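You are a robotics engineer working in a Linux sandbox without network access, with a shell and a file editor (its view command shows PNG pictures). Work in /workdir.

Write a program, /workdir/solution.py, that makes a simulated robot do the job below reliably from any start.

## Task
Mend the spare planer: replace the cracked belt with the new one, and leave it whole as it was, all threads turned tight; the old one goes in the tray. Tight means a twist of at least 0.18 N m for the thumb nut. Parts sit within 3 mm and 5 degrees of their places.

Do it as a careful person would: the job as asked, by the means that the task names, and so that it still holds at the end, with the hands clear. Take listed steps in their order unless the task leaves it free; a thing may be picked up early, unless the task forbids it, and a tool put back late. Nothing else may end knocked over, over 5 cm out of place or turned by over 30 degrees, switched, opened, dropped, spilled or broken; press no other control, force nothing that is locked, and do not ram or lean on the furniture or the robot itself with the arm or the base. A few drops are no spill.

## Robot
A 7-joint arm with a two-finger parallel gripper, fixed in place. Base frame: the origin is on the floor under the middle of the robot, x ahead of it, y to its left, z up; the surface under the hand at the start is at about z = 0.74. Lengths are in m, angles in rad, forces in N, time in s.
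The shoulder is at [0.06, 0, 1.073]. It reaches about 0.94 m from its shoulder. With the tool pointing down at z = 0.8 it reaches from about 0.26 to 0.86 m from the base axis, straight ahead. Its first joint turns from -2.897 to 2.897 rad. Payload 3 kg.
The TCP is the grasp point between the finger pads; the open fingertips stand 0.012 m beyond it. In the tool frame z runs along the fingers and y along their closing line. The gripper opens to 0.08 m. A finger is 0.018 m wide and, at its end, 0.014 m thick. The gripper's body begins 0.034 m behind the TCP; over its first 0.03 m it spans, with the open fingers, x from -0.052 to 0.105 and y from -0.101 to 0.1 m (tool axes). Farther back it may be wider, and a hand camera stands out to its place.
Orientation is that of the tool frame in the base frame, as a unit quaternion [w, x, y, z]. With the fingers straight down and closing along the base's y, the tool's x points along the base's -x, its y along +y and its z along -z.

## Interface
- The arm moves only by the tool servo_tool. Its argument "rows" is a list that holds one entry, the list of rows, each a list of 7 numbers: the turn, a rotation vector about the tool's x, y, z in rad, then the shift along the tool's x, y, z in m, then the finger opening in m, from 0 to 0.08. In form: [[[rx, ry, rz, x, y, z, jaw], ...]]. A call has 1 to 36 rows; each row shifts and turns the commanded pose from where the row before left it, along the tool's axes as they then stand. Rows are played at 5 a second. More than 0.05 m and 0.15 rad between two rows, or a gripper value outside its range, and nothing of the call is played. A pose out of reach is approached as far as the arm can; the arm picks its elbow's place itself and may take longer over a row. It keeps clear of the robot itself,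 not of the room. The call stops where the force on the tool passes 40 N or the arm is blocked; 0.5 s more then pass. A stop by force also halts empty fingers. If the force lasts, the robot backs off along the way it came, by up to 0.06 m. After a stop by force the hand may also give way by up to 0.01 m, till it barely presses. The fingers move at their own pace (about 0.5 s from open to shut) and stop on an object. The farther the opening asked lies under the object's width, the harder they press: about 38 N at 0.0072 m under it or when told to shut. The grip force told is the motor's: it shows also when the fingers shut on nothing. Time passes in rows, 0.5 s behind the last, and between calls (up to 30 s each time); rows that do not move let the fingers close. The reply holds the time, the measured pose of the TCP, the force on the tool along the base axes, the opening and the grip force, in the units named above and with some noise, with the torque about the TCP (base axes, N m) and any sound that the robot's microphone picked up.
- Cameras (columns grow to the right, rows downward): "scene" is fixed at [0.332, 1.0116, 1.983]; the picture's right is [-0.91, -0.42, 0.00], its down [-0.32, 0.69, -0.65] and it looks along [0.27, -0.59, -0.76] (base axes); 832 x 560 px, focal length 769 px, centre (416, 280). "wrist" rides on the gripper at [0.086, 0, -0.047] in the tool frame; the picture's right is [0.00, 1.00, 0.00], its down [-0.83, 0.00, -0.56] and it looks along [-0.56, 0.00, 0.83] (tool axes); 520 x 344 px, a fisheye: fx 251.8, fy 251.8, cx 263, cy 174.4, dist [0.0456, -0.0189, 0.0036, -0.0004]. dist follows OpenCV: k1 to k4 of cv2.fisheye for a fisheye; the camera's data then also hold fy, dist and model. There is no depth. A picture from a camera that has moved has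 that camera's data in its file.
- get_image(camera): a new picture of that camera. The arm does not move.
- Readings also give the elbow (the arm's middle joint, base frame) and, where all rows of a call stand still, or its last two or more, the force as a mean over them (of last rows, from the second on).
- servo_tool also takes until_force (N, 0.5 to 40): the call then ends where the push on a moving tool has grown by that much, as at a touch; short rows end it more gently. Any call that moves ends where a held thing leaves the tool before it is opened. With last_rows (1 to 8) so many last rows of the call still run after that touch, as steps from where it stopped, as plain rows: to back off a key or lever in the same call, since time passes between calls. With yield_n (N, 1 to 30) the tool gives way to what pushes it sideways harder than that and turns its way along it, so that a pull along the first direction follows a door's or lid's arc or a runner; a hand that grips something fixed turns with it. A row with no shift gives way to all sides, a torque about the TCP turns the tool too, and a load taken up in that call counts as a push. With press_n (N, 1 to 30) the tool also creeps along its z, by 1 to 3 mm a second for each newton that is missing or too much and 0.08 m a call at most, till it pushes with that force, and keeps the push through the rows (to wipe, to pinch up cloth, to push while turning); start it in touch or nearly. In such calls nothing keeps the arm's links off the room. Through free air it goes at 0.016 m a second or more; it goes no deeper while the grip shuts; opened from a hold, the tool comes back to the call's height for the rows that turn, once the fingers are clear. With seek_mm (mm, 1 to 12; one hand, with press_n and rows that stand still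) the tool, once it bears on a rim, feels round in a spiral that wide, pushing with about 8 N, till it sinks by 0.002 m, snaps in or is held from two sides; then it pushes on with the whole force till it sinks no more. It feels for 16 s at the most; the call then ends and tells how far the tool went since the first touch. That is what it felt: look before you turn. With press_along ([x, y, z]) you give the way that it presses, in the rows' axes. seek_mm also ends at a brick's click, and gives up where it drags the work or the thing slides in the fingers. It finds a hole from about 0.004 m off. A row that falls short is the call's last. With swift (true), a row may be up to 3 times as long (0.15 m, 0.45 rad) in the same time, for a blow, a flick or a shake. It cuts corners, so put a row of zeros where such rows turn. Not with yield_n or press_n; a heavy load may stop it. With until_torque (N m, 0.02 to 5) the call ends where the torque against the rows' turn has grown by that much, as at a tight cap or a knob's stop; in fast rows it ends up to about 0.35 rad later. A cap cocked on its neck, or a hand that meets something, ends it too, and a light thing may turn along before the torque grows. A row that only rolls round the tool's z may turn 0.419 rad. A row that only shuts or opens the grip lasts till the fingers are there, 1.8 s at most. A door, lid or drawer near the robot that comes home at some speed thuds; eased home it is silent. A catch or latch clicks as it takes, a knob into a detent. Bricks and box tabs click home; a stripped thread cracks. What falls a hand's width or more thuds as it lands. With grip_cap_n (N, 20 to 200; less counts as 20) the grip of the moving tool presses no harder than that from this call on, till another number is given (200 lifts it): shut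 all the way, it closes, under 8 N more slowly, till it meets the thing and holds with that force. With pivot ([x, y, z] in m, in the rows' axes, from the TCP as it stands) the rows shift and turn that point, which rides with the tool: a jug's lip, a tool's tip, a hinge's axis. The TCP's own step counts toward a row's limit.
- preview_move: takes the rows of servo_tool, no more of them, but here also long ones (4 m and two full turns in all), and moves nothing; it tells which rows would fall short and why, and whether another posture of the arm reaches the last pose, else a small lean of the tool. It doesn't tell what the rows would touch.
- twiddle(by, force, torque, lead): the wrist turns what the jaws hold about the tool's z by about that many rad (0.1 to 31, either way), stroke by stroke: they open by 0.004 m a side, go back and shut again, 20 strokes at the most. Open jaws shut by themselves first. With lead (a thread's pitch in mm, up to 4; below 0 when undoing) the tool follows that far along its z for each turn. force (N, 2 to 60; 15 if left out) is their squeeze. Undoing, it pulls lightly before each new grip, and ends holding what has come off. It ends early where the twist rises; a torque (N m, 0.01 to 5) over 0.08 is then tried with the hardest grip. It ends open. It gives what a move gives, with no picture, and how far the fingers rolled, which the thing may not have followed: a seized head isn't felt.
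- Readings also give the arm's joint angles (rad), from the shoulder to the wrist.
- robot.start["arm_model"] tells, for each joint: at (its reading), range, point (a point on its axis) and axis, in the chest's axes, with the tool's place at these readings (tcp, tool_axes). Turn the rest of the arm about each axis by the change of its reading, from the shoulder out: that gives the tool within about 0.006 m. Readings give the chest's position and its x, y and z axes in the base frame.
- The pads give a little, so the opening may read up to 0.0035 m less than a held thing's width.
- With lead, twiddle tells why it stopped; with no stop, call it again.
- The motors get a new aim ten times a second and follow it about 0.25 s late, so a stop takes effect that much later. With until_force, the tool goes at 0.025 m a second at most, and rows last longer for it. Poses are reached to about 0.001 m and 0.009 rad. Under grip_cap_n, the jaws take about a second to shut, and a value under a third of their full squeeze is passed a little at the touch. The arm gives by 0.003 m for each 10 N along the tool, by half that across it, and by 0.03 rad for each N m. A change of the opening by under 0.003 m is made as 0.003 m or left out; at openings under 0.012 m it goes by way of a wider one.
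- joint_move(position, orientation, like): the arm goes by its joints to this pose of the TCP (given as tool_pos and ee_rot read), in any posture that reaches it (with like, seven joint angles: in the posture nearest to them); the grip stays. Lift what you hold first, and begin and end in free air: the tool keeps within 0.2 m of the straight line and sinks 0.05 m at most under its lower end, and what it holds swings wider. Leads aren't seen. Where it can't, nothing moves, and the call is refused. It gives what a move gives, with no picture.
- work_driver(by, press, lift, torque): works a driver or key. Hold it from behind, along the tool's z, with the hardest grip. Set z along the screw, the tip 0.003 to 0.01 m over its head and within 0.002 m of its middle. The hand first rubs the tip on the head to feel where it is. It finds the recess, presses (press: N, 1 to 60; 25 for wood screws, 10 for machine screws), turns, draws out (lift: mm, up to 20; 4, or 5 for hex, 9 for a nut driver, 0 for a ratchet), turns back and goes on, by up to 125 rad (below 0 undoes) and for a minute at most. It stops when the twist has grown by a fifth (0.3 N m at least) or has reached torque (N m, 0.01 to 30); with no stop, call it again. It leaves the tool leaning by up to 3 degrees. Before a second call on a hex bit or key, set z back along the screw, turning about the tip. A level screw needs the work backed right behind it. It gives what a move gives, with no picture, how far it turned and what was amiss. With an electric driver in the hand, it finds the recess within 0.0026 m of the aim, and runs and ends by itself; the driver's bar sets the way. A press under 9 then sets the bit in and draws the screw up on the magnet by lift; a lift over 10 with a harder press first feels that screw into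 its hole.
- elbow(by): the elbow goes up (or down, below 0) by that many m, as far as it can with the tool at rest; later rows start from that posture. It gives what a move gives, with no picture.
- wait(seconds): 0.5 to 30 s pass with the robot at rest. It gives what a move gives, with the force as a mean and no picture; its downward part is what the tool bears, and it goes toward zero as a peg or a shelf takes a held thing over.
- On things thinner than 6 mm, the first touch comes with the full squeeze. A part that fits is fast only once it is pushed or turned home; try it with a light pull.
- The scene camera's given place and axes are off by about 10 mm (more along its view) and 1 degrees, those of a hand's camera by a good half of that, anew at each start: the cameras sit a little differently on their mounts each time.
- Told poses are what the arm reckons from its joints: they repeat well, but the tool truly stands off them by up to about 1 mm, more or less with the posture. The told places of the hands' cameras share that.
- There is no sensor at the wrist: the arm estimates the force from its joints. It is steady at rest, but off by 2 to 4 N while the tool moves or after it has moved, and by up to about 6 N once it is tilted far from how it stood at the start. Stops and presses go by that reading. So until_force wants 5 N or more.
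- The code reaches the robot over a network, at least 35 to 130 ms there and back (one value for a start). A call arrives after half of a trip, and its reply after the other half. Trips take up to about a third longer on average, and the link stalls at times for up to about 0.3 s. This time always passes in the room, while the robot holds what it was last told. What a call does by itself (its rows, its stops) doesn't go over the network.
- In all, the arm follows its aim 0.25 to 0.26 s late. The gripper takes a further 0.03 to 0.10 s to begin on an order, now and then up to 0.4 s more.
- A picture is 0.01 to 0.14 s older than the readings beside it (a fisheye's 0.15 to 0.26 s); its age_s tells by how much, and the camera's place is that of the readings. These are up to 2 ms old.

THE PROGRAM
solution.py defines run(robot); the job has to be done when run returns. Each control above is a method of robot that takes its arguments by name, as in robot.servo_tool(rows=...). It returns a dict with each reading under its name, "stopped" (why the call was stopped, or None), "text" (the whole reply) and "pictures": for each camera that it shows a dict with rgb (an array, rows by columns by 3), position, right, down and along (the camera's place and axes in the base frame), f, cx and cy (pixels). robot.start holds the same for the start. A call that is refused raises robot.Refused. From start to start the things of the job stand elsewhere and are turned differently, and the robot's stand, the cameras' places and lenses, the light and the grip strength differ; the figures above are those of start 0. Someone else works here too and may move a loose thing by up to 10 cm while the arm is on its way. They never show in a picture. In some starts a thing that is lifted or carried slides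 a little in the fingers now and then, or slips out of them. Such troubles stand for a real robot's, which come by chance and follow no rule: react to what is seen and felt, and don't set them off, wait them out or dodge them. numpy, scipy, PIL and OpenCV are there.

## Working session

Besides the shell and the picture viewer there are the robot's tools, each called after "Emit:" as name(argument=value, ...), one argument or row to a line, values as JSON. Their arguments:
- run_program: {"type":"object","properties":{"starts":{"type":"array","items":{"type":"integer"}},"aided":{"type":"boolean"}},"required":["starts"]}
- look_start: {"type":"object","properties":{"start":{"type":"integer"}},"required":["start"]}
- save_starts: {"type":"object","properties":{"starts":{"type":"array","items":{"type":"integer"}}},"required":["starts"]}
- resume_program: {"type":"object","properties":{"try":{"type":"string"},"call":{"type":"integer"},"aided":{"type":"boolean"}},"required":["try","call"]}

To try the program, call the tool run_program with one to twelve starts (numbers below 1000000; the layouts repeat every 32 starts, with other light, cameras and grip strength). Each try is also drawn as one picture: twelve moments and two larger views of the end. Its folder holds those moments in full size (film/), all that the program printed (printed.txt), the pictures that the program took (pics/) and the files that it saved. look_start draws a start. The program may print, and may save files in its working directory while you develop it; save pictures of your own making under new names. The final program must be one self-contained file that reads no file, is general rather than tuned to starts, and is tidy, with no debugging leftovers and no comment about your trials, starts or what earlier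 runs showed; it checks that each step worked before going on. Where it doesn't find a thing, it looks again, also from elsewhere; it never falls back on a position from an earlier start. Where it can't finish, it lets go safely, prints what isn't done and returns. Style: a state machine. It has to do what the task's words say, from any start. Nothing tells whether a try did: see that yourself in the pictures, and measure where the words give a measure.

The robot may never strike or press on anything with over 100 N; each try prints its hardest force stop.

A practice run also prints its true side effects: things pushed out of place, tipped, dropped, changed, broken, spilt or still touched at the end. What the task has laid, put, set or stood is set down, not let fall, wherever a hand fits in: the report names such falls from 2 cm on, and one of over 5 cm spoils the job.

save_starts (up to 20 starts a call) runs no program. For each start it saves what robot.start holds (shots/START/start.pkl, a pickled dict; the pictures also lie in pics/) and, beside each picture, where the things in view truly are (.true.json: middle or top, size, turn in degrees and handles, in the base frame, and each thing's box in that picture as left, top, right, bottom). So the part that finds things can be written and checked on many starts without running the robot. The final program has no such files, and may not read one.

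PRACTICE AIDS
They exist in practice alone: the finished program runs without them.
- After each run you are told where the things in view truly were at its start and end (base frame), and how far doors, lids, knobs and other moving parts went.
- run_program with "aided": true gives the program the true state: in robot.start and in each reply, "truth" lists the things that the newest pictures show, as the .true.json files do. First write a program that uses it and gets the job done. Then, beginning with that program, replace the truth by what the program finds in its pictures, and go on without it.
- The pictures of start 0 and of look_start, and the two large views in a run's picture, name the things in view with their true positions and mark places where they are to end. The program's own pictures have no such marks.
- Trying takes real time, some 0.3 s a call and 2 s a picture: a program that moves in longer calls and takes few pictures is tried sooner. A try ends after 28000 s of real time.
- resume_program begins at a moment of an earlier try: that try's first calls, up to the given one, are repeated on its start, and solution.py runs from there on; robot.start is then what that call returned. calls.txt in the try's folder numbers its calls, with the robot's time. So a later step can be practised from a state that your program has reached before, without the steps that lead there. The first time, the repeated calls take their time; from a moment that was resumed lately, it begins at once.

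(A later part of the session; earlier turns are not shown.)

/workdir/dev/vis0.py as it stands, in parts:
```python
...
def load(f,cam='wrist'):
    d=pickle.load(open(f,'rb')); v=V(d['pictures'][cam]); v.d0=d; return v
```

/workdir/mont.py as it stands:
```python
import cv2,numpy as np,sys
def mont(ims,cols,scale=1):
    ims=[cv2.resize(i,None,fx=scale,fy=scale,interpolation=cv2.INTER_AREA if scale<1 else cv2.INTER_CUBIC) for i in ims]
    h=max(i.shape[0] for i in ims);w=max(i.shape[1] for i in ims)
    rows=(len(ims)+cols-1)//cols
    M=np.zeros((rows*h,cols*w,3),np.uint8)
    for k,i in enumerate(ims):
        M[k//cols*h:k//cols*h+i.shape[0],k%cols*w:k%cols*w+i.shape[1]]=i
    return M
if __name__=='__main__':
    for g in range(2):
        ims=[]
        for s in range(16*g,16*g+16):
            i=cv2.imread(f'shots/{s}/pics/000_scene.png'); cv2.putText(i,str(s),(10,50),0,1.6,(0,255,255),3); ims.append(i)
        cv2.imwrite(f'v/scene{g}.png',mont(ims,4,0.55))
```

Emit:
run_program(
  starts=[0,2,9,12,21,28,29,31],
  aided=true,
)

```text
start 0: the program ran to its end; ended at 60 s after 52 calls; force stops 0; side effects: none; picture: runs/009_start0/film.png
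truly, at the start (base frame, m): belt middle [0.705, 0.337, 0.746], turned 142.0 degrees; belt cover middle [0.694, 0.03, 0.908], turned -76.0 degrees; thumb nut middle [0.693, 0.033, 0.928], turned -90.0 degrees; service scrap top [0.718, -0.26, 0.744], turned -88.0 degrees
truly, at the end (base frame, m): belt middle [0.705, 0.337, 0.746], turned 142.0 degrees; belt cover middle [0.694, 0.03, 0.908], turned -76.0 degrees; thumb nut middle [0.693, 0.033, 0.928], turned -90.0 degrees; service scrap top [0.718, -0.26, 0.744], turned -88.0 degrees; tray middle [0.718, -0.26, 0.755], turned -88.0 degrees; spare planer middle [0.742, 0.015, 0.846], turned -90.0 degrees
   T cal []
0 [ 0.3  1.  -0.7] [-0.159, 0.159, 0.213, 1.82, -0.028, 1.162, -0.18]
   T cal []
1 [ 0.7  0.6 -0. ] [-0.023, 0.284, 0.066, 1.744, -0.021, 1.115, 1.375]
settle 2 0 [-0.1 -0.8  0.4] [ 0.    0.   -0.13]
settle 2 1 [ 0.1  0.  -0.5] [ 0.16  0.02 -0.13]
settle 2 2 [-0.6  0.   0.8] [-0.46 -0.22  0.35]
settle 2 3 [ 1.2 -0.1 -0.5] [ 0.07  0.09 -0.13]
settle 2 4 [-0.1  0.4  0.2] [ 0.16  0.02 -0.13]
   T cal []
2 [-0.1  0.3  0.1] [-0.026, 0.37, 0.052, 1.831, -0.023, 0.942, 1.361]
   T cal []
3 [ 0.5 -0.4 -0.6] [-0.157, 0.325, 0.332, 1.869, -0.133, 0.965, -0.003]
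   T cal []
4 [-0.4  0.5 -0.6] [-0.258, 0.447, 0.265, 1.681, -0.129, 1.033, -0.202]
settle 5 0 [ 0.5 -0.6  0.4] [-0.16 -0.02  0.03]
settle 5 1 [0.1 0.8 0.1] [0.   0.   0.19]
settle 5 2 [-0.4 -0.8 -0.9] [0.   0.   0.19]
settle 5 3 [0.  0.6 0.4] [ 0.    0.   -0.29]
settle 5 4 [0.  0.4 0.3] [0.   0.   0.19]
   T cal []
5 [ 0.1 -0.6 -0.5] [-0.387, 0.396, 0.515, 1.859, -0.236, 0.948, -1.578]
   T cal []
6 [-0.3  0.1  0. ] [-0.449, 0.236, 0.536, 1.826, -0.134, 1.114, -1.686]
   T cal []
7 [-0.2 -0.3 -0.3] [-0.6, 0.354, 0.702, 1.908, -0.278, 0.976, -2.892]
   T belt []
   T belt []
   T serv []
   T serv []

start 2: the program ran to its end; ended at 56 s after 52 calls; force stops 0; side effects: none; picture: runs/009_start2/film.png
truly, at the start (base frame, m): belt middle [0.393, 0.8, 0.746], turned -90.0 degrees; belt cover middle [0.505, 0.547, 0.908], turned -31.0 degrees; thumb nut middle [0.502, 0.548, 0.928], turned -45.0 degrees; service scrap top [0.727, 0.359, 0.744], turned -43.0 degrees
truly, at the end (base frame, m): belt cover middle [0.505, 0.547, 0.908], turned -31.0 degrees; thumb nut middle [0.502, 0.548, 0.928], turned -45.0 degrees; service scrap top [0.727, 0.359, 0.744], turned -43.0 degrees; tray middle [0.727, 0.359, 0.755], turned -43.0 degrees; spare planer middle [0.549, 0.571, 0.846], turned -45.0 degrees
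   T cal []
0 [ 0.3 -0.6 -0.5] [1.018, 0.387, -0.162, 1.496, 0.063, 1.262, -0.182]
   T cal []
1 [-0.7 -0.4  0.4] [1.129, 0.538, -0.333, 1.386, 0.175, 1.25, 1.326]
settle 2 0 [0.7 0.3 0.7] [ 0.22 -0.06 -0.04]
settle 2 1 [-0.6  0.  -0.9] [-0.22  0.06 -0.04]
settle 2 2 [0.6 0.2 0.5] [-0.22  0.06 -0.04]
settle 2 3 [-0.7 -0.6 -0.4] [ 0.22 -0.06 -0.04]
settle 2 4 [0.1 0.3 0.1] [ 0.22 -0.06  0.58]
   T cal []
2 [ 0.5 -0.5 -0. ] [1.133, 0.607, -0.346, 1.492, 0.223, 1.075, 1.274]
   T cal []
3 [-0.1  0.2 -0.9] [1.051, 0.538, -0.089, 1.518, 0.045, 1.087, -0.073]
   T cal []
4 [0.1 0.5 0.1] [0.887, 0.674, -0.101, 1.29, 0.07, 1.187, -0.248]
settle 5 0 [-0.2  0.1 -0.4] [ 0.23  0.41 -0.15]
settle 5 1 [ 0.   0.3 -0. ] [-0.03 -0.11 -0.04]
settle 5 2 [-0.2 -0.8 -0.3] [-0.03 -0.11 -0.04]
settle 5 3 [0.2 0.5 0.8] [-0.03 -0.11 -0.04]
settle 5 4 [ 0.2  0.3 -0.5] [-0.03 -0.11 -0.04]
   T cal []
5 [-0.1 -0.6 -0.4] [0.784, 0.571, 0.171, 1.522, -0.103, 1.058, -1.623]
   T cal []
6 [-1.   0.2  0.4] [0.742, 0.435, 0.185, 1.501, -0.089, 1.21, -1.66]
   T cal []
7 [ 1.  -0.5 -0.4] [0.604, 0.513, 0.344, 1.59, -0.192, 1.073, -2.902]
   T belt []
   T belt []
   T serv []
   T serv []

start 9: the program ran to its end; ended at 58 s after 52 calls; force stops 0; side effects: none; picture: runs/009_start9/film.png
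truly, at the start (base frame, m): belt middle [0.728, -0.329, 0.746], turned 66.0 degrees; belt cover middle [0.547, -0.575, 0.908], turned -121.0 degrees; thumb nut middle [0.549, -0.573, 0.928], turned -135.0 degrees; service scrap top [0.36, -0.797, 0.744], turned -133.0 degrees
truly, at the end (base frame, m): belt middle [0.728, -0.329, 0.746], turned 66.0 degrees; belt cover middle [0.547, -0.575, 0.908], turned -121.0 degrees; thumb nut middle [0.549, -0.573, 0.928], turned -135.0 degrees; service scrap top [0.36, -0.797, 0.744], turned -133.0 degrees; spare planer middle [0.571, -0.62, 0.846], turned -135.0 degrees; tray middle [0.36, -0.797, 0.755], turned -133.0 degrees
   T cal []
0 [0.2 0.7 0.4] [-1.094, 0.609, 0.328, 1.171, -0.188, 1.391, -0.248]
   T cal []
1 [-0.1 -0.2 -0.3] [-0.932, 0.752, 0.094, 1.007, -0.065, 1.384, 1.262]
settle 2 0 [ 0.9 -0.2  0.9] [-0.06  0.1   0.08]
settle 2 1 [-0.5  0.5 -1. ] [-0.06  0.1  -0.33]
settle 2 2 [-0.4 -0.8  0.3] [-0.06  0.1   0.08]
settle 2 3 [0.5 0.2 0.3] [0.   0.   0.08]
settle 2 4 [-0.5  0.1 -1. ] [-0.06  0.1   0.08]
   T cal []
2 [0.8 0.  0.4] [-0.932, 0.803, 0.073, 1.121, -0.061, 1.227, 1.251]
   T cal []
3 [-0.2  0.4 -0.6] [-1.031, 0.7, 0.351, 1.29, -0.248, 1.189, -0.124]
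   T cal []
4 [-0.  -0.2 -0.3] [-1.035, 1.051, 0.279, 0.653, -0.239, 1.459, -0.328]
settle 5 0 [-0.   0.1  0.6] [-0.26 -0.01  0.02]
settle 5 1 [-0.3 -0.5  0.6] [ 0.33 -0.34  0.18]
settle 5 2 [ 0.1  0.5 -0.4] [-0.3  -0.17  0.18]
settle 5 3 [ 0.1 -0.1 -0.2] [ 0.03  0.41 -0.33]
settle 5 4 [-0.2 -0.2 -0.4] [ 0.33 -0.34  0.18]
   T cal []
5 [-0.   0.1  0.3] [-1.199, 0.815, 0.553, 1.213, -0.419, 1.227, -1.674]
   T cal []
6 [0.3 0.2 0.4] [-1.257, 0.709, 0.602, 1.169, -0.393, 1.37, -1.728]
   T cal []
7 [ 0.2 -0.   0.4] [-1.386, 0.82, 0.78, 1.271, -0.569, 1.274, -2.943]
   T belt []
   T belt []
   T serv []
   T serv []

start 12: the program ran to its end; ended at 58 s after 52 calls; force stops 0; side effects: none; picture: runs/009_start12/film.png
truly, at the start (base frame, m): belt middle [0.584, 0.086, 0.746], turned -30.0 degrees; belt cover middle [0.694, -0.12, 0.908], turned -76.0 degrees; thumb nut middle [0.693, -0.117, 0.928], turned -90.0 degrees; service scrap top [0.718, -0.41, 0.744], turned -88.0 degrees
truly, at the end (base frame, m): belt middle [0.584, 0.086, 0.746], turned -30.0 degrees; belt cover middle [0.694, -0.12, 0.908], turned -76.0 degrees; thumb nut middle [0.693, -0.117, 0.928], turned -90.0 degrees; service scrap top [0.718, -0.41, 0.744], turned -88.0 degrees; tray middle [0.718, -0.41, 0.755], turned -88.0 degrees; spare planer middle [0.742, -0.135, 0.846], turned -90.0 degrees
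   T cal []
0 [-0.5 -0.   0.4] [-0.265, 0.192, 0.065, 1.77, -0.003, 1.178, -0.445]
   T cal []
1 [ 0.5  0.  -0.6] [-0.119, 0.321, -0.087, 1.691, 0.023, 1.129, 1.115]
settle 2 0 [-0.2 -0.1 -0. ] [-0.07 -0.09  0.03]
settle 2 1 [-0.1 -0.1  0.1] [-0.04  0.32  0.03]
settle 2 2 [-0.4  0.2 -0.2] [-0.14 -0.18  0.03]
settle 2 3 [-0.2  0.1 -0. ] [-0.14 -0.18  0.03]
settle 2 4 [ 0.1 -0.1  0.3] [0.39 0.13 0.03]
   T cal []
2 [1.  0.2 0.2] [-0.134, 0.415, -0.087, 1.761, 0.049, 0.969, 1.084]
   T cal []
3 [-0.4 -0.3 -0.5] [-0.227, 0.298, 0.141, 1.89, -0.054, 0.953, -0.311]
   T cal []
4 [-0.5  0.7  0.3] [-0.353, 0.503, 0.126, 1.574, -0.07, 1.072, -0.452]
settle 5 0 [ 0.3 -0.7 -0.9] [-0.16 -0.02  0.35]
settle 5 1 [-0.1  0.3  0.2] [-0.16 -0.02 -0.13]
settle 5 2 [-0.2  0.1 -0.6] [ 0.41 -0.03 -0.06]
settle 5 3 [-0.2 -0.4 -0.1] [-0.16 -0.02 -0.13]
settle 5 4 [0.9 0.1 0.5] [-0.16 -0.02 -0.13]
   T cal []
5 [-0.4 -0.3 -0.2] [-0.503, 0.386, 0.382, 1.845, -0.171, 0.941, -1.857]
   T cal []
6 [-0.5  0.6  0.2] [-0.548, 0.255, 0.387, 1.782, -0.103, 1.122, -1.939]
   T cal []
7 [ 0.6 -0.1 -0.3] [-0.696, 0.358, 0.548, 1.864, -0.227, 0.977, -3.171]
   T belt []
   T belt []
   T serv []
   T serv []

start 21: the program ran to its end; ended at 60 s after 52 calls; force stops 0; side effects: none; picture: runs/009_start21/film.png
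truly, at the start (base frame, m): belt middle [0.689, 0.285, 0.746], turned -123.0 degrees; belt cover middle [0.744, -0.02, 0.908], turned -76.0 degrees; thumb nut middle [0.743, -0.017, 0.928], turned -90.0 degrees; service scrap top [0.768, -0.31, 0.744], turned -88.0 degrees
truly, at the end (base frame, m): belt middle [0.689, 0.285, 0.746], turned -123.0 degrees; belt cover middle [0.744, -0.02, 0.908], turned -76.0 degrees; thumb nut middle [0.743, -0.017, 0.928], turned -90.0 degrees; service scrap top [0.768, -0.31, 0.744], turned -88.0 degrees; tray middle [0.768, -0.31, 0.755], turned -88.0 degrees; spare planer middle [0.792, -0.035, 0.846], turned -90.0 degrees
   T cal []
0 [-0.4 -0.1 -1.7] [0.272, 0.339, -0.363, 1.59, 0.127, 1.243, -0.36]
   T cal []
1 [ 0.3 -0.2  0.4] [0.415, 0.51, -0.578, 1.496, 0.29, 1.22, 1.122]
settle 2 0 [ 0.1 -0.2  1.3] [-0.18  0.14 -0.13]
settle 2 1 [-0.  -0.6 -0.2] [ 0.27 -0.21 -0.13]
settle 2 2 [ 0.5  0.2 -0.2] [ 0.18 -0.14  0.35]
settle 2 3 [-0.9 -0.1  0.1] [-0.18  0.14 -0.06]
settle 2 4 [ 0.3  0.2 -0.3] [-0.09  0.07 -0.06]
   T cal []
2 [ 0.3  0.2 -0.2] [0.384, 0.59, -0.539, 1.581, 0.337, 1.063, 1.079]
   T cal []
3 [-0.1  0.1 -0.3] [0.312, 0.459, -0.291, 1.662, 0.141, 1.044, -0.265]
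   T cal []
4 [-0.7  0.1 -0.2] [0.124, 0.628, -0.297, 1.395, 0.192, 1.143, -0.443]
settle 5 0 [1.1 0.1 0.4] [-0.11  0.23  0.03]
settle 5 1 [-0.6  0.6 -0.3] [-0.12 -0.34 -0.13]
settle 5 2 [ 0.2 -0.3 -0.2] [0.32 0.04 0.03]
settle 5 3 [ 0.3 -0.4 -0. ] [-0.5   0.1   0.03]
settle 5 4 [-0.9  0.1  0.3] [0.3  0.2  0.03]
   T cal []
5 [0.6 0.2 0.3] [0.042, 0.492, -0.045, 1.639, 0.03, 1.012, -1.831]
   T cal []
6 [ 0.1  0.1 -0.1] [0.01, 0.367, -0.052, 1.597, 0.024, 1.18, -1.862]
   T cal []
7 [-0.3 -0.2 -0.5] [-0.148, 0.424, 0.134, 1.698, -0.066, 1.019, -3.119]
   T belt []
   T belt []
   T serv []
   T serv []

start 28: the program ran to its end; ended at 59 s after 52 calls; force stops 0; side effects: none; picture: runs/009_start28/film.png
truly, at the start (base frame, m): belt middle [0.782, 0.079, 0.746], turned -148.0 degrees; belt cover middle [0.794, -0.12, 0.908], turned -76.0 degrees; thumb nut middle [0.793, -0.117, 0.928], turned -90.0 degrees; service scrap top [0.818, -0.41, 0.744], turned -88.0 degrees
truly, at the end (base frame, m): belt middle [0.782, 0.079, 0.746], turned -148.0 degrees; belt cover middle [0.794, -0.12, 0.908], turned -76.0 degrees; thumb nut middle [0.793, -0.117, 0.928], turned -90.0 degrees; service scrap top [0.818, -0.41, 0.744], turned -88.0 degrees; spare planer middle [0.842, -0.135, 0.846], turned -90.0 degrees; tray middle [0.818, -0.41, 0.755], turned -88.0 degrees
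   T cal []
0 [-0.3 -1.1 -1.7] [-0.176, 0.545, -0.003, 1.25, 0.009, 1.349, -0.426]
   T cal []
1 [0.4 0.5 0.6] [-0.026, 0.703, -0.23, 1.101, 0.15, 1.351, 1.094]
settle 2 0 [-0.5 -0.7  0.1] [ 0.16  0.02 -0.29]
settle 2 1 [0.7 0.3 0.1] [ 0.09 -0.07  0.19]
settle 2 2 [-0.2  0.5 -0.7] [ 0.09 -0.07  0.19]
settle 2 3 [-0.6  0.   0.4] [-0.34  0.12 -0.29]
settle 2 4 [0.9 0.1 0.1] [ 0.09 -0.07  0.19]
   T cal []
2 [-0.  -0.1 -0.1] [-0.035, 0.764, -0.223, 1.206, 0.164, 1.19, 1.072]
   T cal []
3 [-0.7 -0.   0.7] [-0.119, 0.611, 0.047, 1.393, -0.026, 1.138, -0.318]
   T cal []
4 [-0.3 -0.3  0.2] [-0.23, 0.944, 0.021, 0.82, -0.014, 1.375, -0.464]
settle 5 0 [ 0.5  0.4 -0.2] [-0.32 -0.04 -0.13]
settle 5 1 [ 0.1 -0.2 -1.3] [-0.02  0.16  0.35]
settle 5 2 [-0.1 -0.1  0.7] [-0.02  0.16 -0.13]
settle 5 3 [-0.2 -0.4 -0.3] [-0.02  0.16 -0.13]
settle 5 4 [ 0.4  0.8 -0.4] [-0.21 -0.27  0.35]
   T cal []
5 [-0.4 -0.9  0.6] [-0.337, 0.696, 0.283, 1.33, -0.195, 1.133, -1.854]
   T cal []
6 [ 0.5  0.5 -0.1] [-0.37, 0.609, 0.29, 1.243, -0.168, 1.316, -1.904]
   T cal []
7 [-1.   0.1 -1.1] [-0.511, 0.677, 0.475, 1.365, -0.321, 1.176, -3.121]
   T belt []
   T belt []
   T serv []
   T serv []

start 29: the program ran to its end; ended at 56 s after 52 calls; force stops 0; side effects: none; picture: runs/009_start29/film.png
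truly, at the start (base frame, m): belt middle [0.687, 0.209, 0.746], turned -108.0 degrees; belt cover middle [0.794, 0.03, 0.908], turned -76.0 degrees; thumb nut middle [0.793, 0.033, 0.928], turned -90.0 degrees; service scrap top [0.818, -0.26, 0.744], turned -88.0 degrees
truly, at the end (base frame, m): belt middle [0.687, 0.209, 0.746], turned -108.0 degrees; belt cover middle [0.794, 0.03, 0.908], turned -76.0 degrees; thumb nut middle [0.793, 0.033, 0.928], turned -90.0 degrees; service scrap top [0.818, -0.26, 0.744], turned -88.0 degrees; tray middle [0.818, -0.26, 0.755], turned -88.0 degrees; spare planer middle [0.842, 0.015, 0.846], turned -90.0 degrees
   T cal []
0 [-0.1 -0.  -0.1] [0.323, 0.525, -0.389, 1.319, 0.194, 1.332, -0.302]
   T cal []
1 [ 0.2  0.2 -0.2] [0.393, 0.719, -0.564, 1.166, 0.368, 1.361, 1.185]
settle 2 0 [0.3 0.  0.1] [-0.32 -0.04 -0.06]
settle 2 1 [ 0.2 -0.1  0.1] [-0.32 -0.04 -0.06]
settle 2 2 [ 0.1 -0.2 -0.8] [0.48 0.06 0.35]
settle 2 3 [-0.   0.7  0.7] [-0.32 -0.04 -0.13]
settle 2 4 [-0.1  0.2 -0.2] [0.12 0.34 0.03]
   T cal []
2 [-0.3 -0.5 -0.3] [0.414, 0.78, -0.578, 1.288, 0.419, 1.194, 1.143]
   T cal []
3 [ 0.1 -0.3  0.5] [0.339, 0.646, -0.29, 1.363, 0.19, 1.159, -0.216]
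   T cal []
4 [-0.5  0.5 -0.3] [0.157, 0.843, -0.316, 1.035, 0.246, 1.299, -0.372]
settle 5 0 [0.4 0.6 0.6] [ 0.14  0.18 -0.22]
settle 5 1 [ 0.  -0.5 -0.6] [-0.23 -0.11  0.35]
settle 5 2 [ 0.2 -0.7  0.8] [-0.23 -0.11 -0.13]
settle 5 3 [ 0.1  0.3 -0.3] [ 0.12  0.34 -0.13]
settle 5 4 [-0.1  1.1 -0.4] [ 0.11 -0.23  0.1 ]
   T cal []
5 [ 0.2 -1.   0.8] [0.12, 0.667, -0.07, 1.353, 0.052, 1.122, -1.768]
   T cal []
6 [ 0.1  0.7 -0.2] [0.094, 0.55, -0.073, 1.312, 0.037, 1.281, -1.791]
   T cal []
7 [ 0.3 -0.1  0.3] [-0.072, 0.595, 0.147, 1.426, -0.094, 1.126, -3.04]
   T belt []
   T belt []
   T serv []
   T serv []

start 31: the program ran to its end; ended at 62 s after 52 calls; force stops 0; side effects: none; picture: runs/009_start31/film.png
truly, at the start (base frame, m): belt middle [0.812, 0.457, 0.746], turned -137.0 degrees; belt cover middle [0.744, 0.13, 0.908], turned -76.0 degrees; thumb nut middle [0.743, 0.133, 0.928], turned -90.0 degrees; service scrap top [0.768, -0.16, 0.744], turned -88.0 degrees
truly, at the end (base frame, m): belt middle [0.812, 0.457, 0.746], turned -137.0 degrees; belt cover middle [0.744, 0.13, 0.908], turned -76.0 degrees; thumb nut middle [0.743, 0.133, 0.928], turned -90.0 degrees; service scrap top [0.768, -0.16, 0.744], turned -88.0 degrees; tray middle [0.768, -0.16, 0.755], turned -88.0 degrees; spare planer middle [0.792, 0.115, 0.846], turned -90.0 degrees
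   T cal []
0 [-0.8  0.2  0.4] [0.553, 0.382, -0.438, 1.536, 0.164, 1.258, -0.145]
   T cal []
1 [0.4 0.3 0.3] [0.665, 0.567, -0.642, 1.435, 0.346, 1.251, 1.312]
settle 2 0 [-0.  -0.9 -0.1] [-0.16 -0.02 -0.22]
settle 2 1 [ 0.1  0.5 -0.5] [-0.16 -0.02  0.35]
settle 2 2 [ 0.6 -0.2  0.4] [ 0.43 -0.19 -0.29]
settle 2 3 [-0.8  0.3  0.3] [-0.16 -0.02  0.35]
settle 2 4 [ 0.4 -0.8 -0. ] [-0.09  0.07 -0.22]
   T cal []
2 [-0.   0.9 -0.2] [0.637, 0.635, -0.599, 1.534, 0.387, 1.089, 1.271]
   T cal []
3 [ 0.7 -0.  -0. ] [0.546, 0.553, -0.333, 1.522, 0.19, 1.103, -0.068]
   T cal []
4 [-0.3  0.8 -0.5] [0.36, 0.642, -0.337, 1.382, 0.227, 1.155, -0.253]
settle 5 0 [ 0.3 -1.1 -0.5] [-0.09  0.07  0.35]
settle 5 1 [ 0.   0.1 -0.2] [-0.09  0.07 -0.22]
settle 5 2 [0.  0.2 0.3] [ 0.34 -0.12 -0.13]
settle 5 3 [ 0.2 -0.   0.4] [-0.16 -0.02 -0.13]
settle 5 4 [ 0.1 -0.  -0.4] [-0.16 -0.02  0.35]
   T cal []
5 [0.1 0.1 0.3] [0.281, 0.546, -0.073, 1.553, 0.044, 1.045, -1.621]
   T cal []
6 [-1.2  0.  -0.1] [0.255, 0.4, -0.075, 1.546, 0.03, 1.194, -1.644]
   T cal []
7 [ 0.7  0.1 -1.1] [0.129, 0.463, 0.075, 1.639, -0.044, 1.038, -2.908]
   T belt []
   T belt []
   T serv []
   T serv []
```

```bash
cd /workdir
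python3 - <<'E'
import sys; sys.path.insert(0,'dev')
from vis0 import *
from mont import mont
ims=[]
for s in (2,9,12,21,28,29,31):
    for k in ('00_cal','05_cal','08_belt','10_serv'):
        ims.append(load(f'runs/009_start{s}/pic{k}.pkl').rgb[...,::-1].copy())
cv2.imwrite('v/a.png',mont(ims,4,0.75))
E
```

```text
(no output)
```

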